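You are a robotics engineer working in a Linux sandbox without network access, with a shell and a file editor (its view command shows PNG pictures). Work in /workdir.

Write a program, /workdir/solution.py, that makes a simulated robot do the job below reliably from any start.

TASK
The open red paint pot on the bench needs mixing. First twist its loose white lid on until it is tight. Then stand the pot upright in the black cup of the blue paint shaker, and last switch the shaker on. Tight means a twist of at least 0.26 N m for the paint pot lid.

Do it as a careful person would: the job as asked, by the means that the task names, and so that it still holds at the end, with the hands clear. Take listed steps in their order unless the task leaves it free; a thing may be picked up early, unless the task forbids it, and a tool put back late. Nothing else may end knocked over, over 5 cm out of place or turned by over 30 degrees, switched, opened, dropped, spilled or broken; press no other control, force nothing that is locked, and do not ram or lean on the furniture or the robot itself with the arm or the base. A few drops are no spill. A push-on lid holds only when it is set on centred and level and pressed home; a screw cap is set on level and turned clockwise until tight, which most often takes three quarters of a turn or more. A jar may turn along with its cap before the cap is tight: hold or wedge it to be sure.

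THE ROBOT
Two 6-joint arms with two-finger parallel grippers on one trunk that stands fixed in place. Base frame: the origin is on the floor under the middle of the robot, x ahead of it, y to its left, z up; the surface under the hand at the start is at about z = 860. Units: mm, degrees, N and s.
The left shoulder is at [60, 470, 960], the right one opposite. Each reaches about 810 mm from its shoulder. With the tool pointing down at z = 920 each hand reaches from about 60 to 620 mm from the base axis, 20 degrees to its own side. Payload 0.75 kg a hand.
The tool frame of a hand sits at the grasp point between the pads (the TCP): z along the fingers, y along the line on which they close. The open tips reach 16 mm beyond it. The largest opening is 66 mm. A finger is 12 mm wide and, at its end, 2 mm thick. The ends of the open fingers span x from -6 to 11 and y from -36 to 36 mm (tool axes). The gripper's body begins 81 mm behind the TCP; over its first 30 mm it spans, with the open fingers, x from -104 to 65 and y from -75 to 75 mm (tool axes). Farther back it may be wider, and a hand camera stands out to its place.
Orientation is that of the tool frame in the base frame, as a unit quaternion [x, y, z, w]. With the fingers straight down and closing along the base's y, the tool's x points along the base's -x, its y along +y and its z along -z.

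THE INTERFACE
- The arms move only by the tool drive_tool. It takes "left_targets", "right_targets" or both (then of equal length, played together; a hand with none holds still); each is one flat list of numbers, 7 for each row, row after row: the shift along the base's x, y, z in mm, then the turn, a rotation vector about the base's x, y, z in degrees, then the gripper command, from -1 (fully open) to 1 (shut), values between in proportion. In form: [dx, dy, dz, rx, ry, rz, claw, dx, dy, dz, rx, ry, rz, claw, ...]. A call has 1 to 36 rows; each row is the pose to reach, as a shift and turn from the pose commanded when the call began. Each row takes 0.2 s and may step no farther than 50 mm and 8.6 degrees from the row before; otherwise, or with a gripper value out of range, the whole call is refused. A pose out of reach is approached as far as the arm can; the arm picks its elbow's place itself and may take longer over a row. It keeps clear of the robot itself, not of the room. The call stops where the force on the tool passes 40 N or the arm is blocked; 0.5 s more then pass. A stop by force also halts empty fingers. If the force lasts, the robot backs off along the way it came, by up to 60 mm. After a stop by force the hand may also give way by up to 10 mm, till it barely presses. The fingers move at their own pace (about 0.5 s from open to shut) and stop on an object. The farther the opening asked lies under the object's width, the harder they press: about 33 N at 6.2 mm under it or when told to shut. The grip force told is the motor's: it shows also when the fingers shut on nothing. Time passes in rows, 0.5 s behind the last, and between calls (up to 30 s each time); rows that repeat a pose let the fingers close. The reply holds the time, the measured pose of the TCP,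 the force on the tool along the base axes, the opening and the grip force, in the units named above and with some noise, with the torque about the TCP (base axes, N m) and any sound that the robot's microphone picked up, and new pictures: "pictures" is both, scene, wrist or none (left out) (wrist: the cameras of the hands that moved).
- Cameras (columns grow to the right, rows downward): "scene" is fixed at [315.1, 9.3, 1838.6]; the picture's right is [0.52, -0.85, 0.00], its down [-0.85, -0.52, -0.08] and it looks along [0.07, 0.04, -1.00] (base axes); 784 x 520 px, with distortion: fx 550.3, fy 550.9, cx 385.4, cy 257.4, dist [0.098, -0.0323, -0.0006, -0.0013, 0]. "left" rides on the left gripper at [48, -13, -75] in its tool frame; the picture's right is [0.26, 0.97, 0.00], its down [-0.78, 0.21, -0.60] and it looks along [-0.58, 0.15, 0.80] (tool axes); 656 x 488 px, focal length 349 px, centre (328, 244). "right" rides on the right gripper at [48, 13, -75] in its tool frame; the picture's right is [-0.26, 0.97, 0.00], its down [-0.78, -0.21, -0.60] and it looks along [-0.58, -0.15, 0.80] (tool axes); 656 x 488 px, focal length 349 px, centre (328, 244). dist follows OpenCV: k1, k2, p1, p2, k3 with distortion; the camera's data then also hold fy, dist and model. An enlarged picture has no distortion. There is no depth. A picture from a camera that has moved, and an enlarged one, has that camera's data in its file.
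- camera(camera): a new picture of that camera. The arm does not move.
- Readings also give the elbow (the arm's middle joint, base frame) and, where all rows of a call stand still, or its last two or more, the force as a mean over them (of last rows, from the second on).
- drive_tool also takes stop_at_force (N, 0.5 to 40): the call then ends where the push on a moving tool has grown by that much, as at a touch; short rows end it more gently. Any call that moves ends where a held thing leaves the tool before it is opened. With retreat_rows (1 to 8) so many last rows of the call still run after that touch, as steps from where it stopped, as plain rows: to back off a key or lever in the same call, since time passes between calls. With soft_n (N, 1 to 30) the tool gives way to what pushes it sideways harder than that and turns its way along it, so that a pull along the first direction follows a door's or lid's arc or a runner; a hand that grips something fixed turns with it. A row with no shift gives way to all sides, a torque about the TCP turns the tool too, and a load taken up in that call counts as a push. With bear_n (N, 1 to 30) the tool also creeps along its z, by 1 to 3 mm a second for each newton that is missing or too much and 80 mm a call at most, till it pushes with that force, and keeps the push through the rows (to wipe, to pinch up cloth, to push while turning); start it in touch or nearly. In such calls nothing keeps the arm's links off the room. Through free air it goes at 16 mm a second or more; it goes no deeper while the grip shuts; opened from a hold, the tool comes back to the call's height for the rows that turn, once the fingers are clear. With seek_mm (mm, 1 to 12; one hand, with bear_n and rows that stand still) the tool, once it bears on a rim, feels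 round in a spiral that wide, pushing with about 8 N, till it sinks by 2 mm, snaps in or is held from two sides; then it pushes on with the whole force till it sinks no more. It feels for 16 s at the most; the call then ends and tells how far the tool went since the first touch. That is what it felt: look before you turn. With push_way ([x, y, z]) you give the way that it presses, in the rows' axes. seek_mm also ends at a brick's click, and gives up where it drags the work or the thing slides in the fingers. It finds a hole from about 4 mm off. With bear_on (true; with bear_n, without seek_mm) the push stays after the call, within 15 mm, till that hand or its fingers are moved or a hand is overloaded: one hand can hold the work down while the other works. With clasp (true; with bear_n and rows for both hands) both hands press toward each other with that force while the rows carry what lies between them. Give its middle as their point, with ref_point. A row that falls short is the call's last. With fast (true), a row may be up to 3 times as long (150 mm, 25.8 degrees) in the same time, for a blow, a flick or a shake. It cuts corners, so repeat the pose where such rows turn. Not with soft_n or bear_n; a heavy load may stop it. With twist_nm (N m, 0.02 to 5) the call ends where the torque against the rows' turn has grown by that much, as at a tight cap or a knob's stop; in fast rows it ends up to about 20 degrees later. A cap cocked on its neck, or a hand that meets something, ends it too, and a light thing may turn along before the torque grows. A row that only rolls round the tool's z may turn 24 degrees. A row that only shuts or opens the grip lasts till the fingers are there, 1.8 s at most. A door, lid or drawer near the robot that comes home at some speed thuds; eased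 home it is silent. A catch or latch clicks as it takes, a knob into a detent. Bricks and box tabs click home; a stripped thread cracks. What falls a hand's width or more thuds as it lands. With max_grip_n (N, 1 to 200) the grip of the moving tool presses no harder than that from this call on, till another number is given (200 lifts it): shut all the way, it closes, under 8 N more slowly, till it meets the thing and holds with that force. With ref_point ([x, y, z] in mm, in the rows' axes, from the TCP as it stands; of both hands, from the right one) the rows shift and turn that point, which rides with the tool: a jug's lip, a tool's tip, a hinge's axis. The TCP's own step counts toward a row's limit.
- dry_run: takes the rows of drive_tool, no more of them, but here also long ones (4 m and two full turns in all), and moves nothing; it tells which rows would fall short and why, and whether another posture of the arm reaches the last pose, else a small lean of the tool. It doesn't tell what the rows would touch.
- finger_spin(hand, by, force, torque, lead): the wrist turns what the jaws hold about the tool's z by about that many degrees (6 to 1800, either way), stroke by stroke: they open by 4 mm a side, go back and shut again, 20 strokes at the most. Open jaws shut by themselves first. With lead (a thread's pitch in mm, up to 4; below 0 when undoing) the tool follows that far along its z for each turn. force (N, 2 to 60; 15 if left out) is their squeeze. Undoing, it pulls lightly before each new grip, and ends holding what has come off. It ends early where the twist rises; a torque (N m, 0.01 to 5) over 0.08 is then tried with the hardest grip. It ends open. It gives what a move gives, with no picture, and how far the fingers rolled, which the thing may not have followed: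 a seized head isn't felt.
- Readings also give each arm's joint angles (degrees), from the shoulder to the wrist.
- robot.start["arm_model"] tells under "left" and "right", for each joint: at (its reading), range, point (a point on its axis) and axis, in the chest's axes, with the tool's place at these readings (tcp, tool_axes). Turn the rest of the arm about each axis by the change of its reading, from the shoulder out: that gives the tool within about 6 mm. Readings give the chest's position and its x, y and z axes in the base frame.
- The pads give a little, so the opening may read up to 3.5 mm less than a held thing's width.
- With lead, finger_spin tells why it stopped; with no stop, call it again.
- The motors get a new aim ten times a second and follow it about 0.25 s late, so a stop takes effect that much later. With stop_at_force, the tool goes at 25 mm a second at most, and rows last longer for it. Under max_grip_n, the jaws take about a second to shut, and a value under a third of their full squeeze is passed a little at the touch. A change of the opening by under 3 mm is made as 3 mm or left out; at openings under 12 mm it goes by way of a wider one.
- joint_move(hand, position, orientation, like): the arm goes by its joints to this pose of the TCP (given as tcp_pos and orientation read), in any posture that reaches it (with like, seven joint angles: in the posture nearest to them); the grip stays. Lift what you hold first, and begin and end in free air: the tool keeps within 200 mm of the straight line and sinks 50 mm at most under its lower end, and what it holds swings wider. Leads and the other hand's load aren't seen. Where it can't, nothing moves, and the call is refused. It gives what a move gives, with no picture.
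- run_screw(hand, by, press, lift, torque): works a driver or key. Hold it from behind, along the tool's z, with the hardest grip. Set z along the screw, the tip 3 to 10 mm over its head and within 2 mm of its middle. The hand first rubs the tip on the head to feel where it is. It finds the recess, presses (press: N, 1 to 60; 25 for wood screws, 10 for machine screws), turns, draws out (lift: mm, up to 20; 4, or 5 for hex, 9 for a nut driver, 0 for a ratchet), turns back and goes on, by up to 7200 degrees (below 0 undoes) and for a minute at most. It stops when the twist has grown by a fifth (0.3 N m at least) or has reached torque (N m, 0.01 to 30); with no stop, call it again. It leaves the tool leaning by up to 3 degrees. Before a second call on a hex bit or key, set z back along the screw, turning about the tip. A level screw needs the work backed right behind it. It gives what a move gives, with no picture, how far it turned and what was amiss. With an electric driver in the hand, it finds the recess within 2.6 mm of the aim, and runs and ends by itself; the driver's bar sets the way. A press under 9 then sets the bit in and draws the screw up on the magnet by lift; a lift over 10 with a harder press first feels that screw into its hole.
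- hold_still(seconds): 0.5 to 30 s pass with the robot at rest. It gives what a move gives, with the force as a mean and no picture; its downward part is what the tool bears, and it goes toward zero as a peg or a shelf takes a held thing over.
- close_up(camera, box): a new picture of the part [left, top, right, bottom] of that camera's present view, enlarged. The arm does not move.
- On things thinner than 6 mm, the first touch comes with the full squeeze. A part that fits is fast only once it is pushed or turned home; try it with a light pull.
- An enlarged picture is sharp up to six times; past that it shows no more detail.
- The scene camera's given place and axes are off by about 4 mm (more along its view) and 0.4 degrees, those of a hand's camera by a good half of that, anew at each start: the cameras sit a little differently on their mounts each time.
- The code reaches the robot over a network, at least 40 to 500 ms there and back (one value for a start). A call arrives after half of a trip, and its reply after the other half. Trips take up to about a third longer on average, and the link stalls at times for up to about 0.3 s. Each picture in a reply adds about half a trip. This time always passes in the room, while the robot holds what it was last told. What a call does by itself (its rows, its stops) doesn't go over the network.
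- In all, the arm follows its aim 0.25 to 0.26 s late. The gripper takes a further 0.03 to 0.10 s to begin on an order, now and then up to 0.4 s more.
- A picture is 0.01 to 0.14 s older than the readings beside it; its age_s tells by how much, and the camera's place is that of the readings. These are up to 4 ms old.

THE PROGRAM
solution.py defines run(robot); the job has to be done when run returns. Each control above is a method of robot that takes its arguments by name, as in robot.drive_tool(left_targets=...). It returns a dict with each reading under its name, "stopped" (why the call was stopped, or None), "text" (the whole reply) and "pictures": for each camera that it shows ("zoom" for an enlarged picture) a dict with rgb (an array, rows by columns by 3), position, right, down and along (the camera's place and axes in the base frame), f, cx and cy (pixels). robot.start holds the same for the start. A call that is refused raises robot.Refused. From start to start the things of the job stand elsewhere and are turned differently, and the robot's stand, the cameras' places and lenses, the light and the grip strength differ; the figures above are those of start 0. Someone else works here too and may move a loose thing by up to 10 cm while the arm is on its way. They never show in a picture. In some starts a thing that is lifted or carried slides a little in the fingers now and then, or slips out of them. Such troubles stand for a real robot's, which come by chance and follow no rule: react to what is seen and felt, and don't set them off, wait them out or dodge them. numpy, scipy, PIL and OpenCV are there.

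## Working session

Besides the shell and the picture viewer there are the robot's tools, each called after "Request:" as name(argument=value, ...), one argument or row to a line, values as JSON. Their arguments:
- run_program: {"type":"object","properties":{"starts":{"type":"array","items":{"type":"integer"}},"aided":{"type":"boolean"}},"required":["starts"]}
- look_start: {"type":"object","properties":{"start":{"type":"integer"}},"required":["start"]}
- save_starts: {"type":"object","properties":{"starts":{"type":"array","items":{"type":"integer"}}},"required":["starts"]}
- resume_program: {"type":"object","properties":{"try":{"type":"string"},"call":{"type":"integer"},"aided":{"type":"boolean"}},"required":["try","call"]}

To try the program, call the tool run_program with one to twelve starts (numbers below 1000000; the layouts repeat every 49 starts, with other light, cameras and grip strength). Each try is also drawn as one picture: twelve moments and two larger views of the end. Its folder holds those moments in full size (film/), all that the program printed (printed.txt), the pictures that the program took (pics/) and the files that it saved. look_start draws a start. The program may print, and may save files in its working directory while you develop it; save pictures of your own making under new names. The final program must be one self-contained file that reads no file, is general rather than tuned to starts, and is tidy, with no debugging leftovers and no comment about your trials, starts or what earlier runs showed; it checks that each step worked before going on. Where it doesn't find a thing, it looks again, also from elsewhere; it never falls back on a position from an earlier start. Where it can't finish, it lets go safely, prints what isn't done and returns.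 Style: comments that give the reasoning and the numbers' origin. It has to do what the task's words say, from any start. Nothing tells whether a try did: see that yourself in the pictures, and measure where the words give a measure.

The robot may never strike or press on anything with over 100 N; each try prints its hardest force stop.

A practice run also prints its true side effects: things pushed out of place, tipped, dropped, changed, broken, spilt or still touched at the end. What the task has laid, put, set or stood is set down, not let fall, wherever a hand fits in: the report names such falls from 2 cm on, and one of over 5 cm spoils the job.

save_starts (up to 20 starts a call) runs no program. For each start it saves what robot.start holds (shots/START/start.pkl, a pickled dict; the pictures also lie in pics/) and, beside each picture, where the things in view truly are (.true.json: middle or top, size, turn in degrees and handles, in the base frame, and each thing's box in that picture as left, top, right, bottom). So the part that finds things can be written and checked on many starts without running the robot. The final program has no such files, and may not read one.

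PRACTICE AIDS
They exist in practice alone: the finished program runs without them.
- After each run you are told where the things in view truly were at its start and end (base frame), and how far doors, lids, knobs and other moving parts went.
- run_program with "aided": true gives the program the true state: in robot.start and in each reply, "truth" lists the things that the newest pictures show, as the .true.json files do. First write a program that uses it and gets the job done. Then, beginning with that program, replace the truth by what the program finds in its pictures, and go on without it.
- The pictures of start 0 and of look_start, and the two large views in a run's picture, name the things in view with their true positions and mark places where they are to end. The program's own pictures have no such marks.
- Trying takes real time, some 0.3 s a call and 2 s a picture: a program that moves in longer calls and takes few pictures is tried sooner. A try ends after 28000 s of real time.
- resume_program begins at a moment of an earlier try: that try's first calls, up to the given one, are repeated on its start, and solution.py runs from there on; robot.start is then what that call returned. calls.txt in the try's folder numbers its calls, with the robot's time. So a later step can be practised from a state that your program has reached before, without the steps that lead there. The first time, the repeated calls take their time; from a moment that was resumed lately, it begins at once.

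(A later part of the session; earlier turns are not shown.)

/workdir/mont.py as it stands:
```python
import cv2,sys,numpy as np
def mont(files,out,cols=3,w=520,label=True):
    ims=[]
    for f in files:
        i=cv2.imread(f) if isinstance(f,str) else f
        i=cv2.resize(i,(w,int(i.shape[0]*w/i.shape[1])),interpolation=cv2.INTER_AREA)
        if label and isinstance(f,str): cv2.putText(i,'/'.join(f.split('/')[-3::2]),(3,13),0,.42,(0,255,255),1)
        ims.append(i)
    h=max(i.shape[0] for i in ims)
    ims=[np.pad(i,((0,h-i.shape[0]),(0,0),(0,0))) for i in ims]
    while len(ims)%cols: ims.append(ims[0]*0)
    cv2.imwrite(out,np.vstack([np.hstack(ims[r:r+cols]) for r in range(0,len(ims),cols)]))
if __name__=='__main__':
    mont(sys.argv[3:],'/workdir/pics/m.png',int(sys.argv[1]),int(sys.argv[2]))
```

```bash
cd /workdir && cut -c1-260 runs/030_start3/trace.txt | head -125 | tail -112
```

```text
      fit lid_score [501.8 255.4 866.5] d [-0.2  0.2  0. ] 0.95
    sink left 0.5 n=11 miss [ 0.8 -0.5]
    grasp w 28.6 F 26
        truth [('pot lid', [500.0, 250.0, 867.0], -180.0, 0)]
    look 31 left True at [501.5 255.8 877.6] shift [0.8 2.9 0.6] tilt [-2.7  0.   0.4] w 28.6
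      fit near_lid_score [502.1 255.  866.5] d [ 0.3 -0.4  0. ] 0.92
        truth [('pot', [412.0, 218.0, 882.0], -71.0, 0), ('pot lid', [421.0, 209.0, 960.0], -165.0, 0)]
    look 34 left True at [422.8 214.4 970.3] shift [ 0.3  1.9 -0.1] tilt [-2.7  0.2  0.1] w 28.6
      fit near_lid_score [423.3 213.8 959.3] d [-0.1 -0.1  0. ] 0.87
    see_lid seat [-0.7 -0.  11.1] r 14.67
      fit mouth_score [414.4 222.8 904. ] d [0.1 0.2 0. ] 0.96
> start_thread 34 t=48 [414.4 222.8 904. ]
        truth [('pot', [412.0, 218.0, 882.0], -71.0, 0), ('pot lid', [411.0, 218.0, 920.0], -164.0, 1)]
    look 36 left True at [412.4 223.  930.2] shift [ 0.6  1.5 -0.1] tilt [-2.6  0.   0.4] w 28.6
      fit near_lid_score [413.  222.6 919.6] d [-0.1  0.3  0.4] 0.78
    see_lid seat [-0.4  0.1 10.7] r 14.67
    sink left 5.5 n=19 miss [-0.3  0.5]
        truth [('pot', [398.0, 225.0, 931.0], -73.0, 3), ('pot lid', [399.0, 224.0, 954.0], 46.0, 3)]
    look 60 left True at [403.3 227.6 964. ] shift [-0.4  2.  -0.4] tilt [-2.5  0.7  0.1] w 28.6
      fit near_lid_score [401.9 228.5 952.6] d [-0.5  0.3 -0.7] 0.73
    see_lid seat [-1.  -0.  11.4] r 14.67
      fit mouth_score [404.1 229.  904. ] d [-10.3   6.3   0. ] 0.23
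> to_meeting 60 t=85
        truth [('pot', [337.0, 133.0, 1061.0], 92.0, 1), ('pot lid', [337.0, 134.0, 1084.0], -150.0, 1)]
    look 64 left True at [ 338.7  139.5 1092.8] shift [-0.7  2.9 -0.8] tilt [-2.7  0.6 -0.8] w 28.6
      fit near_lid_score [ 339.9  139.1 1081.6] d [0.2 0.2 0.1] 0.94
    see_lid seat [-1.   0.2 11.3] r 14.67
      red 0.49
> hold_body 64 t=92
        truth [('pot', [338.0, 133.0, 1062.0], 92.0, 1), ('pot lid', [337.0, 134.0, 1084.0], -150.0, 1)]
    look 68 right True at [ 339.8   24.  1051.7] shift [17.7 -3.8  2.5] tilt [ 1.7  3.  -4.2] w 66.0
        truth [('pot', [338.0, 133.0, 1062.0], 92.0, 1), ('pot lid', [337.0, 134.0, 1084.0], -150.0, 1)]
    look 71 right True at [ 330.7   81.4 1050.2] shift [20.  -3.3  2.8] tilt [ 1.7  3.8 -4. ] w 66.0
> tighten 76 t=109
> regrip 76 t=109 150 [ 0.   0.  10.5]
        truth [('pot', [338.0, 133.0, 1062.0], 92.0, 1), ('pot lid', [338.0, 134.0, 1085.0], -150.0, 1)]
    look 82 left True at [ 339.6  140.8 1120.6] shift [-1.4  3.8  0. ] tilt [-2.3  0.8 -0.9] w 45.8
      fit near_lid_score [ 340.1  138.4 1083.3] d [-0.3 -0.6  0.8] 0.94
        truth [('pot', [338.0, 133.0, 1063.0], 92.0, 1), ('pot lid', [337.0, 134.0, 1085.0], -150.0, 1)]
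    look 85 left True at [ 340.7  138.2 1107.6] shift [-1.6  4.3  0.4] tilt [-2.5  0.8 -0.8] w 45.8
      fit near_lid_score [ 339.8  139.1 1083.9] d [-0.3  0.9  0.3] 0.9
    sink left -0.7 n=6 miss [-0.   0.7]
(149 0.04)(147 0.09)(145 0.06)    grasp w 28.5 F 27
(141 0.09)(137 0.05)(133 0.16)(130 0.20)(126 0.22)(122 0.30)(118 0.36)(114 0.40)> regrip 103 t=144 150 [ 0.   0.  10.5]
        truth [('pot', [338.0, 133.0, 1065.0], 92.0, 0), ('pot lid', [338.0, 133.0, 1087.0], 179.0, 0)]
    look 109 left True at [ 340.7  138.8 1127.1] shift [-0.9  3.8  0.7] tilt [-2.3  0.9 -0.9] w 45.4
      fit near_lid_score [ 340.9  137.5 1085.8] d [ 0.6 -1.2  0.1] 0.96
        truth [('pot', [338.0, 133.0, 1065.0], 92.0, 0), ('pot lid', [338.0, 133.0, 1087.0], 179.0, 0)]
    look 112 left True at [ 339.3  138.7 1110.5] shift [-1.4  3.5  0.7] tilt [-2.3  0.9 -0.8] w 45.4
      fit near_lid_score [ 340.4  137.5 1086.1] d [-0.3 -0.  -0.4] 0.89
    sink left -0.9 n=9 miss [0.8 0.7]
(149 0.10)(147 0.08)(146 0.10)    grasp w 30.4 F 26
(142 -0.02)  [127 drive_tool] ['stopped in row 4 (left hand): the held thing left the tool; the commanded pose is now the measured one']
!! Trouble: stopped in row 4 (left hand): the held thing left the tool; the commanded pose is now the measured one.
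> regrip 127 t=175 15 [ 0.   0.  10.5]
        truth [('pot', [330.0, 138.0, 1065.0], 93.0, 15), ('pot lid', [331.0, 143.0, 1086.0], -180.0, 15)]
    look 133 left True at [ 332.6  140.8 1126.7] shift [-0.5  3.1 -0.8] tilt [-2.6  0.5 -1. ] w 46.0
      fit near_lid_score [ 333.8  148.5 1083.9] d [ 1.1  7.6 -2. ] 0.95
        truth [('pot', [330.0, 138.0, 1065.0], 93.0, 15), ('pot lid', [331.0, 143.0, 1086.0], -180.0, 15)]
    look 135 left True at [ 333.   147.8 1108.1] shift [-0.6  2.3 -0.9] tilt [-2.5  0.6 -0.8] w 46.0
      fit near_lid_score [ 334.5  147.8 1083.5] d [ 0.5 -0.7 -0.4] 0.95
    sink left -0.9 n=10 miss [ 0.4 -0. ]
!! Trouble: the fingers didn't close on the lid.
> regrip 146 t=205 15 [ 0.   0.  10.5]
(15 0.04)        truth [('pot', [331.0, 138.0, 1064.0], 93.0, 15), ('pot lid', [331.0, 144.0, 1086.0], 180.0, 15)]
    look 152 left True at [ 335.3  148.1 1122.3] shift [-0.3  2.5 -0.4] tilt [-2.5  0.6 -0.9] w 46.0
      fit near_lid_score [ 334.8  148.2 1083.2] d [-0.2  0.6  0.4] 0.95
        truth [('pot', [331.0, 138.0, 1064.0], 93.0, 15), ('pot lid', [331.0, 144.0, 1086.0], 180.0, 15)]
    look 154 left True at [ 332.9  149.4 1107.9] shift [-0.8  2.3 -0.9] tilt [-2.6  0.6 -0.8] w 46.0
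      fit near_lid_score [ 334.7  148.1 1082.6] d [-0.  -0.1 -0.6] 0.95
    sink left -1.5 n=15 miss [-0.2  0.7]
!! Trouble: the fingers didn't close on the lid.
> regrip 170 t=240 15 [ 0.   0.  10.5]
(14 0.04)        truth [('pot', [331.0, 138.0, 1064.0], 93.0, 16), ('pot lid', [332.0, 144.0, 1085.0], 180.0, 16)]
    look 176 left True at [ 335.6  147.5 1122.9] shift [-0.3  2.1 -0.3] tilt [-2.5  0.6 -0.9] w 46.4
      fit near_lid_score [ 335.1  148.1 1082.9] d [ 0.2 -0.   0.5] 0.96
        truth [('pot', [331.0, 138.0, 1064.0], 93.0, 16), ('pot lid', [332.0, 144.0, 1085.0], 180.0, 16)]
    look 178 left True at [ 333.7  150.1 1109.6] shift [-0.5  2.4 -0.7] tilt [-2.6  0.6 -0.8] w 46.4
      fit near_lid_score [ 335.2  148.2 1082.7] d [ 0.1  0.1 -0.2] 0.96
    sink left -0.9 n=17 miss [ 1.2 -0.4]
!! Trouble: the fingers didn't close on the lid.
> regrip 196 t=278 15 [ 0.   0.  10.5]
(15 -0.04)        truth [('pot', [331.0, 138.0, 1064.0], 93.0, 16), ('pot lid', [332.0, 144.0, 1085.0], 180.0, 16)]
    look 202 left True at [ 335.1  149.2 1124.6] shift [-0.4  2.4 -0.5] tilt [-2.6  0.6 -0.9] w 46.4
      fit near_lid_score [ 334.9  148.6 1082.9] d [-0.2  0.2  0.4] 0.96
        truth [('pot', [331.0, 138.0, 1064.0], 93.0, 16), ('pot lid', [332.0, 144.0, 1085.0], 180.0, 16)]
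    look 205 left True at [ 333.2  150.2 1108.6] shift [-0.9  2.5 -1. ] tilt [-2.6  0.6 -0.8] w 46.4
      fit near_lid_score [ 335.   148.5 1082.3] d [ 0.1 -0.1 -0.7] 0.96
    sink left 0.6 n=7 miss [ 0.1 -0.1]
    grasp w 30.1 F 26
> release_body 213 t=300
        truth [('pot', [501.0, 248.0, 1052.0], 61.0, 12), ('pot lid', [504.0, 252.0, 1073.0], 148.0, 13)]
    look 220 left True at [ 506.4  256.3 1083.8] shift [ 0.8  3.9 -1.2] tilt [-2.6 -0.3 -1.1] w 30.0
    sink left 37.6 n=7 miss [-0.8  0.6]
> survey 232 t=330
      fit cup_score [659.3  85.1 937. ] d [0.  0.1 0. ] 0.98
    find_shaker yaw 0.3
> find_lid 242 t=336 44.2
        truth [('pot', [497.0, 242.0, 882.0], 61.0, 0), ('pot lid', [497.0, 242.0, 904.0], 149.0, 0)]
    look 244 left True at [494.  248.1 995.2] shift [ 1.   2.7 -0.1] tilt [-2.7 -0.1 -0.3] w 46.0
      fit lid_score [498.6 247.2 904.2] d [0. 0. 0.] 0.97
      red 0.3
> pick 244 t=343 [498.6 247.2 904.2] 0.0
        truth [('pot', [497.0, 242.0, 882.0], 61.0, 0), ('pot lid', [497.0, 242.0, 904.0], 149.0, 0)]
    look 247 left True at [496.6 248.6 979.5] shift [0.6 3.2 0.5] tilt [-2.8 -0.2 -0.1] w 46.0
      fit lid_score [498.5 247.7 904.2] d [-0.1  0.5  0. ] 0.95
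        truth [('pot', [497.0, 242.0, 882.0], 61.0, 0), ('pot lid', [497.0, 242.0, 904.0], 149.0, 0)]
    look 250 left True at [499.4 247.7 933.8] shift [ 0.6  2.8 -0.1] tilt [-2.8 -0.1  0.1] w 46.0
      fit lid_score [498.7 247.5 904.2] d [ 0.2 -0.2  0. ] 0.8
    sink left 0.7 n=8 miss [-0.4  0.1]
    grasp w 28.6 F 26
        truth [('pot', [497.0, 243.0, 882.0], 61.0, 0), ('pot lid', [497.0, 243.0, 904.0], 148.0, 0)]
```

```bash
cd /workdir && cut -c1-260 runs/030_start3/trace.txt | sed -n '138,200p' | grep -v "truth\|fit "; echo; grep -n "stand_in_cup" -A42 runs/030_start31/trace.txt | cut -c1-220 | head -75
```

```text
    look 270 right True at [ 328.4   81.6 1054.6] shift [20.6 -3.3  4. ] tilt [ 1.5  4.  -4. ] w 66.0
> tighten 274 t=385
> regrip 274 t=385 150 [ 0.   0.  10.5]
    look 280 left True at [ 337.   142.  1128.9] shift [-1.3  3.9  0. ] tilt [-2.3  0.8 -0.9] w 45.6
    look 283 left True at [ 337.5  139.9 1110. ] shift [-2.   4.4 -0.4] tilt [-2.6  0.8 -0.9] w 45.6
    sink left -1.3 n=6 miss [-0.1  0.4]
(149 0.05)(147 -0.03)(145 0.04)    grasp w 28.2 F 26
(141 0.05)(137 0.08)(133 0.03)(129 0.06)(117 0.09)(105 0.13)(93 0.18)(89 0.20)(85 0.19)(82 0.26)(78 0.26)(74 0.28)(70 0.33)(66 0.39)> regrip 307 t=429 150 [ 0.   0.  10.5]
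    look 312 left True at [ 336.5  139.9 1129.8] shift [-1.9  3.7 -2.3] tilt [-2.5  0.8 -1. ] w 46.0
    look 314 left True at [ 334.4  138.1 1109.9] shift [-5.1  4.4 -7.8] tilt [-3.1  0.6 -1.1] w 46.0
    sink left -0.4 n=8 miss [0.5 0.1]
(149 0.07)(147 0.08)(145 -0.01)    grasp w 28.5 F 26
(142 0.35)(138 0.32)(134 0.39)> regrip 329 t=457 -140 [2. 0. 7.]
    look 336 left True at [ 333.6  148.8 1093.8] shift [ -2.2  10.7 -31.6] tilt [-2.   0.8 -0.4] w 46.4
    look 338 left True at [ 333.2  160.9 1038.2] shift [  1.1  27.7 -90.5] tilt [-0.6  1.8  0.8] w 46.4
    sink left -47.2 n=0 miss [ -5.3 -18.9]
!! Trouble: the fingers didn't close on the lid.
> regrip 339 t=475 15 [ 0.   0.  10.5]
  [345 drive_tool] ['left hand out of reach, approached as far as the arm can: row 1 (row 1: joint 5 at its end (1 is at the shoulder); short by 10.0 mm and 3.0 degrees)']
  [346 drive_tool] ['left hand out of reach, approached as far as the arm can: row 1 (row 1: joint 5 at its end (1 is at the shoulder); short by 6.0 mm and 4.0 degrees)']
  [347 drive_tool] ['left hand out of reach, approached as far as the arm can: row 1 (row 1: joint 5 at its end (1 is at the shoulder); short by 5.0 mm and 4.0 degrees)']
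  [348 drive_tool] ['left hand out of reach, approached as far as the arm can: row 1 (row 1: joint 5 at its end (1 is at the shoulder); short by 4.0 mm and 7.0 degrees)']
  [349 drive_tool] ['left hand out of reach, approached as far as the arm can: row 1 (row 1: joint 5 at its end (1 is at the shoulder); short by 7.0 mm and 7.0 degrees)']
  [350 drive_tool] ['left hand out of reach, approached as far as the arm can: row 1 (row 1: joint 5 at its end (1 is at the shoulder); short by 21.0 mm and 5.0 degrees)']
  [351 drive_tool] ['left hand out of reach, approached as far as the arm can: row 1 (row 1: joint 5 at its end (1 is at the shoulder); short by 7.0 mm and 6.0 degrees)']
  [352 drive_tool] ['left hand out of reach, approached as far as the arm can: row 1 (row 1: joint 5 at its end (1 is at the shoulder); short by 15.0 mm and 4.0 degrees)']
!! Trouble: the left hand doesn't get to its place.
> regrip 352 t=492 15 [ 0.   0.  10.5]
  [354 drive_tool] ['left hand out of reach, approached as far as the arm can: row 1 (row 1: joint 5 at its end (1 is at the shoulder); short by 7.0 mm and 0.0 degrees)']
  [356 drive_tool] ['left hand out of reach, approached as far as the arm can: row 1 (row 1: joint 5 at its end (1 is at the shoulder); short by 16.0 mm and 4.0 degrees)']
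  [357 drive_tool] ['left hand out of reach, approached as far as the arm can: row 1 (row 1: joint 5 at its end (1 is at the shoulder); short by 19.0 mm and 3.0 degrees)']
  [358 drive_tool] ['left hand out of reach, approached as far as the arm can: row 1 (row 1: joint 5 at its end (1 is at the shoulder); short by 20.0 mm and 4.0 degrees)']
  [359 drive_tool] ['left hand out of reach, approached as far as the arm can: row 1 (row 1: joint 5 at its end (1 is at the shoulder); short by 20.0 mm and 3.0 degrees)']
  [360 drive_tool] ['left hand out of reach, approached as far as the arm can: row 1 (row 1: joint 5 at its end (1 is at the shoulder); short by 19.0 mm and 3.0 degrees)']
  [361 drive_tool] ['left hand out of reach, approached as far as the arm can: row 1 (row 1: joint 5 at its end (1 is at the shoulder); short by 18.0 mm and 3.0 degrees)']
  [362 drive_tool] ['left hand out of reach, approached as far as the arm can: row 1 (row 1: joint 5 at its end (1 is at the shoulder); short by 12.0 mm and 5.0 degrees)']
  [363 drive_tool] ['left hand out of reach, approached as far as the arm can: row 1 (row 1: joint 5 at its end (1 is at the shoulder); short by 13.0 mm and 5.0 degrees)']
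!! Trouble: the left hand doesn't get to its place.
> regrip 363 t=501 15 [ 0.   0.  10.5]
(15 0.04)  [367 drive_tool] ['left hand out of reach, approached as far as the arm can: row 1 (row 1: joint 5 at its end (1 is at the shoulder); short by 14.0 mm and 4.0 degrees)']
  [368 drive_tool] ['left hand out of reach, approached as far as the arm can: row 1 (row 1: joint 5 at its end (1 is at the shoulder); short by 14.0 mm and 5.0 degrees)']
  [369 drive_tool] ['left hand out of reach, approached as far as the arm can: row 1 (row 1: joint 5 at its end (1 is at the shoulder); short by 14.0 mm and 5.0 degrees)']
  [370 drive_tool] ['left hand out of reach, approached as far as the arm can: row 1 (row 1: joint 5 at its end (1 is at the shoulder); short by 14.0 mm and 5.0 degrees)']
  [371 drive_tool] ['left hand out of reach, approached as far as the arm can: row 1 (row 1: joint 5 at its end (1 is at the shoulder); short by 13.0 mm and 5.0 degrees)']
  [372 drive_tool] ['left hand out of reach, approached as far as the arm can: row 1 (row 1: joint 5 at its end (1 is at the shoulder); short by 16.0 mm and 4.0 degrees)']
  [373 drive_tool] ['left hand out of reach, approached as far as the arm can: row 1 (row 1: joint 5 at its end (1 is at the shoulder); short by 14.0 mm and 5.0 degrees)']
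  [374 drive_tool] ['left hand out of reach, approached as far as the arm can: row 1 (row 1: joint 5 at its end (1 is at the shoulder); short by 13.0 mm and 4.0 degrees)']
!! Trouble: the left hand doesn't get to its place.
> regrip 374 t=511 15 [ 0.   0.  10.5]
  [376 drive_tool] ['left hand out of reach, approached as far as the arm can: row 1 (row 1: joint 5 at its end (1 is at the shoulder); short by 6.0 mm and 0.0 degrees)']
(15 -0.16)  [378 drive_tool] ['left hand out of reach, approached as far as the arm can: row 1 (row 1: joint 5 at its end (1 is at the shoulder); short by 15.0 mm and 3.0 degrees)']

68:> stand_in_cup 132 t=206
69-        truth [('pot', [567.0, 73.0, 983.0], 102.0, 1), ('pot lid', [567.0, 72.0, 1006.0], -177.0, 1), ('pot lid', [529.0, 80.0, 903.0], -85.0, 0), ('pot', [529.0, 80.0, 882.0], -85.0, 0)]
70-    look 134 left True at [ 563.7   77.2 1004.4] shift [1.2 2.  2.6] tilt [-0.6  0.5  0.4] w 30.1
71-      fit near_lid_score [ 569.6   72.9 1005.4] d [-0.4 -0.5  0.8] 0.97
72-    see_lid seat [4.7 1.6 5.5] r 15.25
73-      fit cup_score [659.8  31.3 937. ] d [-1.1  0.5  0. ] 0.42
74-        truth [('pot', [660.0, 30.0, 978.0], 103.0, 3), ('pot lid', [659.0, 30.0, 1001.0], -176.0, 3)]
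75-    look 139 left False at [655.3  35.7 999.6] shift [1.2 2.  2.6] tilt [-0.6  0.5  0.4] w 30.1
76-      fit near_lid_score [ 661.3   31.3 1000.3] d [ 0.1 -0.2 -0.7] 0.97
77-    see_lid seat [4.1 1.7 6. ] r 15.25
78-      fit foot_score [662.2  32.1 957.6] d [-0.4  1.8  0. ] 0.97
79-    sink left 23.3 n=4 miss [ 0.2 -0.3]
80-        truth [('pot', [573.0, 77.0, 988.0], 103.0, 1), ('pot lid', [573.0, 76.0, 1012.0], -176.0, 1)]
81-    look 146 left True at [ 569.7   81.1 1010.6] shift [1.3 1.8 2.8] tilt [-0.5  0.6  0.4] w 30.1
82-      fit near_lid_score [ 575.8   77.  1011.4] d [0.1 0.3 0.6] 0.96
83-    see_lid seat [4.6 1.4 5.7] r 15.25
84-      fit cup_score [660.7  31.  937. ] d [-0.3  0.2  0. ] 0.38
85-        truth [('pot', [659.0, 30.0, 973.0], 103.0, 3), ('pot lid', [658.0, 31.0, 996.0], -176.0, 3)]
86-    look 152 left False at [653.8  35.5 994.5] shift [1.3 1.8 2.8] tilt [-0.5  0.6  0.4] w 30.1
87-      fit near_lid_score [660.   31.  995.1] d [ 0.1 -0.4 -0.6] 0.97
88-    see_lid seat [4.2 1.6 6.2] r 15.25
89-      fit foot_score [660.7  31.6 952.4] d [-0.3  1.5  0. ] 0.98
90-    sink left 22.8 n=3 miss [-0.4 -0.2]
91-        truth [('pot', [569.0, 75.0, 985.0], 103.0, 1), ('pot lid', [569.0, 75.0, 1008.0], -176.0, 1)]
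92-    look 158 left True at [ 565.8   79.6 1007.3] shift [1.  2.  2.6] tilt [-0.6  0.6  0.4] w 30.1
93-      fit near_lid_score [ 571.9   75.4 1008.1] d [-0.1  0.3  0.5] 0.96
94-    see_lid seat [4.5 1.5 5.7] r 15.25
95-      fit cup_score [660.1  31.4 937. ] d [-0.8  0.6  0. ] 0.39
96-    settle n=5 miss [ 0.7 -1.3  0.2 -0.1 -0.2 -0.1]
97-        truth [('pot', [659.0, 31.0, 976.0], 103.0, 3), ('pot lid', [657.0, 32.0, 999.0], -176.0, 3)]
98-    look 165 left False at [653.   37.2 997.3] shift [1.  2.  2.6] tilt [-0.6  0.6  0.4] w 30.1
99-      fit near_lid_score [659.1  32.7 997.9] d [ 0.1 -0.3 -0.6] 0.97
100-    see_lid seat [4.1 1.7 6.2] r 15.25
101-      fit foot_score [659.8  33.2 955.2] d [-0.4  1.3  0. ] 0.99
102-    sink left 25.9 n=4 miss [1.  0.7]
103-        truth [('pot', [570.0, 76.0, 989.0], 103.0, 1), ('pot lid', [570.0, 76.0, 1012.0], -176.0, 1)]
104-    look 172 left True at [ 566.4   81.1 1011.1] shift [1.5 2.1 2.8] tilt [-0.5  0.6  0.4] w 29.9
105-      fit near_lid_score [ 572.6   76.8 1011.7] d [0.  0.3 0.4] 0.96
106-    see_lid seat [4.4 1.4 5.9] r 15.25
107-      fit cup_score [660.8  31.2 937. ] d [-0.1  0.3  0. ] 0.39
108-    settle n=5 miss [-0.5  0.1  1.5  0.  -0.2  0.1]
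109-        truth [('pot', [659.0, 30.0, 974.0], 103.0, 3), ('pot lid', [658.0, 31.0, 998.0], -175.0, 3)]
110-    look 179 left False at [654.1  35.9 996.2] shift [1.5 2.1 2.8] tilt [-0.5  0.6  0.4] w 29.9
--
194:> stand_in_cup 332 t=508
195-        truth [('pot', [568.0, 75.0, 982.0], 99.0, 2), ('pot lid', [569.0, 74.0, 1005.0], 168.0, 2), ('pot lid', [529.0, 80.0, 903.0], -85.0, 0), ('pot', [529.0, 80.0, 882.0], -85.0, 0)]
196-    look 334 left True at [ 565.7   79.1 1005.4] shift [1.3 2.1 2.7] tilt [-0.6  0.5  0.4] w 29.6
197-      fit near_lid_score [ 571.6   75.2 1004.8] d [-1.3 -1.   0.6] 0.98
198-    see_lid seat [3.3 1.1 6.2] r 15.13
199-      fit cup_score [660.4  31.3 937. ] d [-0.6  0.4  0. ] 0.43
200-        truth [('pot', [659.0, 30.0, 975.0], 99.0, 1), ('pot lid', [658.0, 30.0, 998.0], 168.0, 1)]
201-    look 339 left False at [653.8  35.1 998.2] shift [1.3 2.1 2.7] tilt [-0.6  0.5  0.4] w 29.4
202-      fit near_lid_score [659.9  30.7 997.4] d [ 0.2 -0.5 -0.6] 0.98
203-    see_lid seat [2.9 1.4 6.8] r 15.13
204-      fit foot_score [659.7  31.8 954.7] d [-1.4  2.   0. ] 1.0
205-    sink left 22.7 n=8 miss [-0.7  0.3]
206-        truth [('pot', [568.0, 77.0, 985.0], 99.0, 2), ('pot lid', [569.0, 76.0, 1008.0], 167.0, 2)]
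207-    look 350 left True at [ 565.6   80.9 1008.6] shift [1.6 1.8 2.9] tilt [-0.5  0.6  0.4] w 29.4
208-      fit near_lid_score [ 571.5   77.  1008. ] d [-0.1  0.4  0.6] 0.98
209-    see_lid seat [3.2 1.1 6.3] r 15.13
210-      fit cup_score [660.4  31.1 937. ] d [-0.6  0.2  0. ] 0.42
211-        truth [('pot', [660.0, 31.0, 976.0], 99.0, 1), ('pot lid', [659.0, 31.0, 999.0], 168.0, 1)]
212-    look 354 left False at [ 655.2   36.  1000. ] shift [1.6 1.8 2.9] tilt [-0.5  0.6  0.4] w 29.4
213-      fit near_lid_score [661.4  31.7 999.1] d [ 0.2 -0.4 -0.7] 0.97
214-    see_lid seat [2.8 1.3 6.9] r 15.13
215-      fit foot_score [661.1  32.7 956.4] d [-1.5  1.8  0. ] 0.99
216-    sink left 25.4 n=3 miss [-0.2 -0.2]
217-        truth [('pot', [570.0, 76.0, 982.0], 99.0, 2), ('pot lid', [570.0, 76.0, 1005.0], 168.0, 2)]
218-    look 360 left True at [ 566.8   80.7 1005.7] shift [1.3 2.  2.5] tilt [-0.6  0.5  0.4] w 29.4
219-      fit near_lid_score [ 572.7   76.7 1004.9] d [-0.2  0.3  0.5] 0.98
220-    see_lid seat [3.  1.2 6.4] r 15.13
221-      fit cup_score [660.1  31.3 937. ] d [-0.8  0.4  0. ] 0.39
222-        truth [('pot', [657.0, 31.0, 975.0], 98.0, 1), ('pot lid', [657.0, 31.0, 999.0], 168.0, 1)]
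223-    look 365 left False at [652.4  36.7 998.7] shift [1.3 2.  2.5] tilt [-0.6  0.5  0.4] w 29.4
224-      fit near_lid_score [658.7  32.5 997.7] d [ 0.3 -0.2 -0.6] 0.97
```

```bash
cd /workdir && sed -n '14,67p' runs/030_start31/trace.txt | cut -c1-330 | grep -v "fit near\|see_lid"; tail -22 runs/030_start31/trace.txt | cut -c1-200 | grep -v "truth"; ls runs/030_start3/pics | grep "left.png" | tail -8
```

```text
      fit lid_score [500.4 202.7 866.5] d [0.1 0.5 0. ] 0.96
    sink left 1.5 n=14 miss [-1.2  0.4]
    grasp w 28.5 F 33
        truth [('pot lid', [502.0, 204.0, 867.0], 178.0, 0)]
    look 35 left False at [503.  206.6 880.4] shift [0.3 3.  2.8] tilt [-0.6  0.2  0.6] w 28.5
        truth [('pot', [549.0, 180.0, 882.0], 70.0, 0), ('pot lid', [559.0, 179.0, 967.0], -146.0, 1)]
    look 38 left True at [560.5 181.5 980. ] shift [1.6 2.8 3. ] tilt [-0.5 -0.   0.7] w 28.5
      fit mouth_score [550.2 182.5 904. ] d [0.3 0.5 0. ] 0.77
> start_thread 38 t=59 [550.2 182.5 904. ]
        truth [('pot', [549.0, 180.0, 882.0], 70.0, 0), ('pot lid', [546.0, 179.0, 918.0], -146.0, 1)]
    look 41 left True at [548.2 180.5 930.7] shift [2.  1.9 3.1] tilt [-0.4  0.5  0.7] w 28.5
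    sink left 5.5 n=19 miss [-0.4  0.4]
        truth [('pot', [554.0, 175.0, 939.0], 63.0, 3), ('pot lid', [555.0, 174.0, 962.0], 144.0, 3)]
    look 65 left False at [556.1 174.2 975.3] shift [2.  1.9 3.1] tilt [-0.4  0.5  0.7] w 28.5
      fit mouth_score [557.5 178.  904. ] d [ 7.3 -4.5  0. ] 0.29
> to_meeting 65 t=99
        truth [('pot', [341.0, 137.0, 1048.0], 94.0, 0), ('pot lid', [341.0, 137.0, 1071.0], 174.0, 0)]
    look 68 left True at [ 340.2  137.3 1085.3] shift [-0.1  2.5  3.4] tilt [-0.7  0.1  0.8] w 28.5
      red 0.7
> hold_body 68 t=106
        truth [('pot', [340.0, 137.0, 1049.0], 94.0, 0), ('pot lid', [340.0, 136.0, 1072.0], 174.0, 0)]
    look 72 right True at [ 311.7   26.5 1034.3] shift [-9.7  1.6 -5.6] tilt [-2.4 -0.5  1.1] w 65.9
        truth [('pot', [340.0, 137.0, 1049.0], 94.0, 0), ('pot lid', [340.0, 136.0, 1072.0], 174.0, 0)]
    look 74 right True at [ 326.9   77.8 1040.7] shift [-11.9   3.2  -7.5] tilt [-2.4 -1.2  0.9] w 65.9
    settle n=6 miss [-0.2  0.4 -0.8 -0.1  0.1  0.1]
> tighten 81 t=126
> regrip 81 t=126 150 [ 0.   0.  10.5]
        truth [('pot', [341.0, 137.0, 1053.0], 94.0, 1), ('pot lid', [341.0, 137.0, 1077.0], 174.0, 1)]
    look 88 left False at [ 342.1  136.9 1118.4] shift [-0.1  2.5  3.4] tilt [-0.7  0.1  0.8] w 46.4
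        truth [('pot', [342.0, 137.0, 1054.0], 94.0, 1), ('pot lid', [341.0, 137.0, 1077.0], 174.0, 1)]
    look 91 left False at [ 339.1  138.  1098.4] shift [-0.1  2.5  3.4] tilt [-0.7  0.1  0.8] w 46.4
    sink left 0.5 n=15 miss [ 0.  -0.2]
(147 0.05)(145 0.05)(143 0.03)    grasp w 30.4 F 33
(141 0.49)> regrip 111 t=171 -140 [2. 0. 7.]
        truth [('pot', [342.0, 136.0, 1057.0], 94.0, 1), ('pot lid', [342.0, 136.0, 1080.0], 174.0, 1)]
    look 118 left False at [ 332.3  142.  1111.3] shift [-0.1  2.5  3.4] tilt [-0.7  0.1  0.8] w 46.2
        truth [('pot', [342.0, 136.0, 1057.0], 94.0, 1), ('pot lid', [342.0, 136.0, 1080.0], 174.0, 1)]
    look 121 left True at [ 337.4  139.9 1095.1] shift [-1.4  3.1  2.7] tilt [-0.7  0.6  0.3] w 46.2
    sink left -2.4 n=7 miss [-0.3 -0.8]
    grasp w 30.1 F 33
> release_body 129 t=200
    find_shaker yaw 0.6
      fit lid_score [661.6  28.3 972.7] d [ 0.7 -2.5  0. ] 0.81
      fit lid_score [661.6  28.3 972.7] d [ 0.7 -2.5  0. ] 0.81
      fit lid_score [661.6  28.3 972.7] d [ 0.7 -2.5  0. ] 0.81
      fit lid_score [661.6  28.3 972.7] d [ 0.7 -2.5  0. ] 0.8
      fit lid_score [661.6  28.3 972.7] d [ 0.7 -2.5  0. ] 0.82
      fit lid_score [661.6  28.3 972.7] d [ 0.7 -2.5  0. ] 0.81
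      fit lid_score [661.6  28.3 972.7] d [ 0.7 -2.5  0. ] 0.82
> switch_on 414 t=613
    look 419 left True at [535.6  23.1 948.2] shift [1.6 0.7 2.8] tilt [-0.7 -0.   0.5] w 34.4
    look 422 left True at [561.2  11.4 912.7] shift [1.8 0.6 3.2] tilt [-0.8  0.1  0.2] w 34.4
    settle n=5 miss [-0.8  1.  -1.2  0.2  0.2  0.2]
  [433 drive_tool] ['heard: click']
> survey 435 t=651
      fit cup_score [659.8  29.2 937. ] d [-0.1  0.3  0. ] 0.92
    find_shaker yaw -1.0
      fit lid_score [660.4  35.3 972.7] d [0.6 6.1 0. ] 0.82
      fit lid_score [660.4  33.9 972.7] d [0.6 4.7 0. ] 0.84
      fit lid_score [660.3  26.8 972.7] d [ 0.5 -2.4  0. ] 0.81
!! Done: the lid is tight, the pot stands in the cup and the shaker runs.
299_left.png
304_left.png
321_left.png
324_left.png
355_left.png
357_left.png
380_left.png
382_left.png
```

```bash
cd /workdir && python3 mont.py 3 400 runs/030_start3/pics/{355,357,380,382}_left.png $(ls runs/030_start31/pics/*left.png | sed -n '10,11p'); grep -n "fit near" runs/030_start31/trace.txt | sed -n 1,10p
```

```text
19:      fit near_lid_score [504.4 206.2 866.5] d [4.  3.5 0. ] 0.96
22:      fit near_lid_score [562.  182.  965.9] d [-0.  -0.1 -0.2] 0.67
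28:      fit near_lid_score [549.1 181.  916.8] d [-0.4  0.   0.2] 0.61
33:      fit near_lid_score [556.9 173.8 961.5] d [ 0.1 -0.2  0.1] 0.96
39:      fit near_lid_score [ 341.6  136.9 1071.5] d [-0.1 -0.  -0. ] 0.97
52:      fit near_lid_score [ 338.5  137.5 1074.1] d [-2.8  0.9 -2.4] 0.94
55:      fit near_lid_score [ 339.1  137.9 1075.8] d [0.5 0.4 1. ] 0.88
61:      fit near_lid_score [ 343.1  135.1 1079.7] d [ 3.6 -2.3  1.3] 0.91
64:      fit near_lid_score [ 341.1  135.9 1079.6] d [-2.   0.8 -0.3] 0.89
71:      fit near_lid_score [ 569.6   72.9 1005.4] d [-0.4 -0.5  0.8] 0.97
```

View /workdir/pics/m.png

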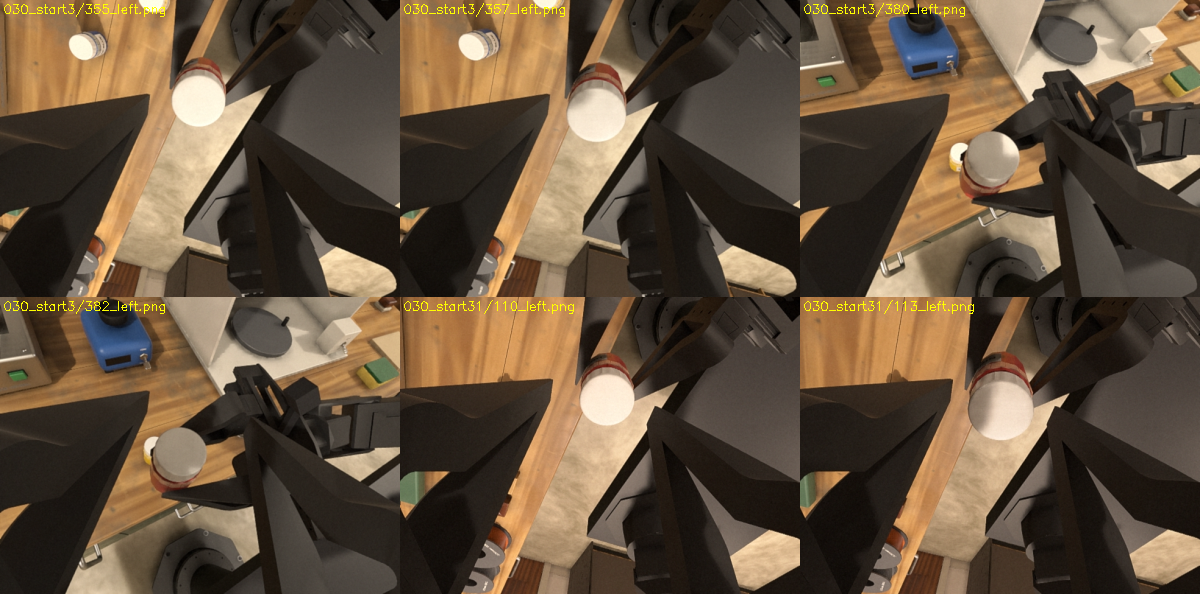

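```bash
cd /workdir && grep -n "sink\|survey\|stand_in" runs/030_start31/trace.txt | tail -8; cp solution.py /tmp/keep.py; echo "def run(robot): pass" > solution.py
```

```text
191:    sink left -1.1 n=9 miss [0.6 0.1]
194:> stand_in_cup 332 t=508
205:    sink left 22.7 n=8 miss [-0.7  0.3]
216:    sink left 25.4 n=3 miss [-0.2 -0.2]
227:    sink left 25.4 n=10 miss [-0.1  0.3]
238:    sink left -0.1 n=13 miss [1.4 1.2]
239:> survey 397 t=604
256:> survey 435 t=651
```

Request:
resume_program(
  try="030_start31",
  call=405,
)

```text
start 31: the program ran to its end; ended at 614 s after 0 calls; force stops 0; side effects: none; picture: runs/031_start31/film.png
truly, at the start (base frame, mm): paint pot middle [549.0, 180.0, 882.0], turned 70.0 degrees; paint shaker cup seat top [658.0, 30.0, 930.0], turned -90.0 degrees; paint shaker mode switch middle [580.0, 2.0, 887.0], turned to -0.0 degrees (shut 0.0, open 40.0); unpainted cat figure middle [400.0, -120.0, 892.0], turned -80.0 degrees; unpainted owl figure middle [430.0, 300.0, 894.0], turned -90.0 degrees; paint pot lid middle [464.0, -10.0, 903.0], turned -60.0 degrees; paint pot middle [464.0, -10.0, 882.0], turned -60.0 degrees; paint pot lid middle [500.0, 200.0, 866.0], turned 180.0 degrees; paint pot lid middle [529.0, 80.0, 903.0], turned -85.0 degrees; paint pot middle [529.0, 80.0, 882.0], turned -85.0 degrees; ultrasonic cleaner start key middle [596.0, 195.0, 902.0], slid to -0.0 (shut 0.0, open 3.0); plinth middle [420.0, 450.0, 871.0], turned -90.0 degrees; paint shaker cup middle [658.0, 30.0, 933.0], slid to -0.0 (shut 0.0, open 4.0); paint shaker middle [650.0, 30.0, 890.0], turned -90.0 degrees; cleaner tank middle [715.0, 250.0, 955.0], turned -180.0 degrees; plinth middle [420.0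, 530.0, 871.0], turned -90.0 degrees
truly, at the end (base frame, mm): paint pot middle [659.0, 28.0, 952.0], turned 97.0 degrees; paint shaker cup seat top [658.0, 30.0, 930.0], turned -90.0 degrees; paint shaker mode switch middle [580.0, 2.0, 887.0], turned to -0.0 degrees (shut 0.0, open 40.0); unpainted cat figure middle [400.0, -120.0, 892.0], turned -80.0 degrees; paint pot lid middle [464.0, -10.0, 903.0], turned -60.0 degrees; paint pot middle [464.0, -10.0, 882.0], turned -60.0 degrees; plinth middle [420.0, 450.0, 871.0], turned -90.0 degrees; plinth middle [420.0, 530.0, 871.0], turned -90.0 degrees; unpainted owl figure middle [430.0, 300.0, 894.0], turned -90.0 degrees; filament spool middle [430.0, 685.0, 883.0], turned -40.0 degrees; bench drill quill middle [630.0, 520.0, 1027.0], slid to 0.0 (shut 0.0, open 56.0); paint pot lid middle [529.0, 80.0, 903.0], turned -85.0 degrees; bench drill chuck middle [630.0, 520.0, 992.0], turned to -0.0 degrees (shut 0.0, open 360.0); paint pot middle [529.0, 80.0, 882.0], turned -85.0 degrees
truly, parts that move: paint shaker mode switch turns from 0 (shut) to 40 (open) degrees: -0 at the start, -0 to -0 on the way, -0 at the end; ultrasonic cleaner start key slides from 0 (shut) to 3 (open) mm: -0 at the start, -0 to -0 on the way, -0 at the end; paint shaker cup slides from 0 (shut) to 4 (open) mm: -0 at the start, -0 to 1.8 on the way, -0 at the end; spray booth turntable turns from 0 (shut) to 360 (open) degrees: 0 at the start, 0 to 0 on the way, 0 at the end; bench drill quill slides from 0 (shut) to 56 (open) mm: 0 at the start, 0 to 0 on the way, 0 at the end; bench drill chuck turns from 0 (shut) to 360 (open) degrees: -0 at the start, -0 to -0 on the way, -0 at the end
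```

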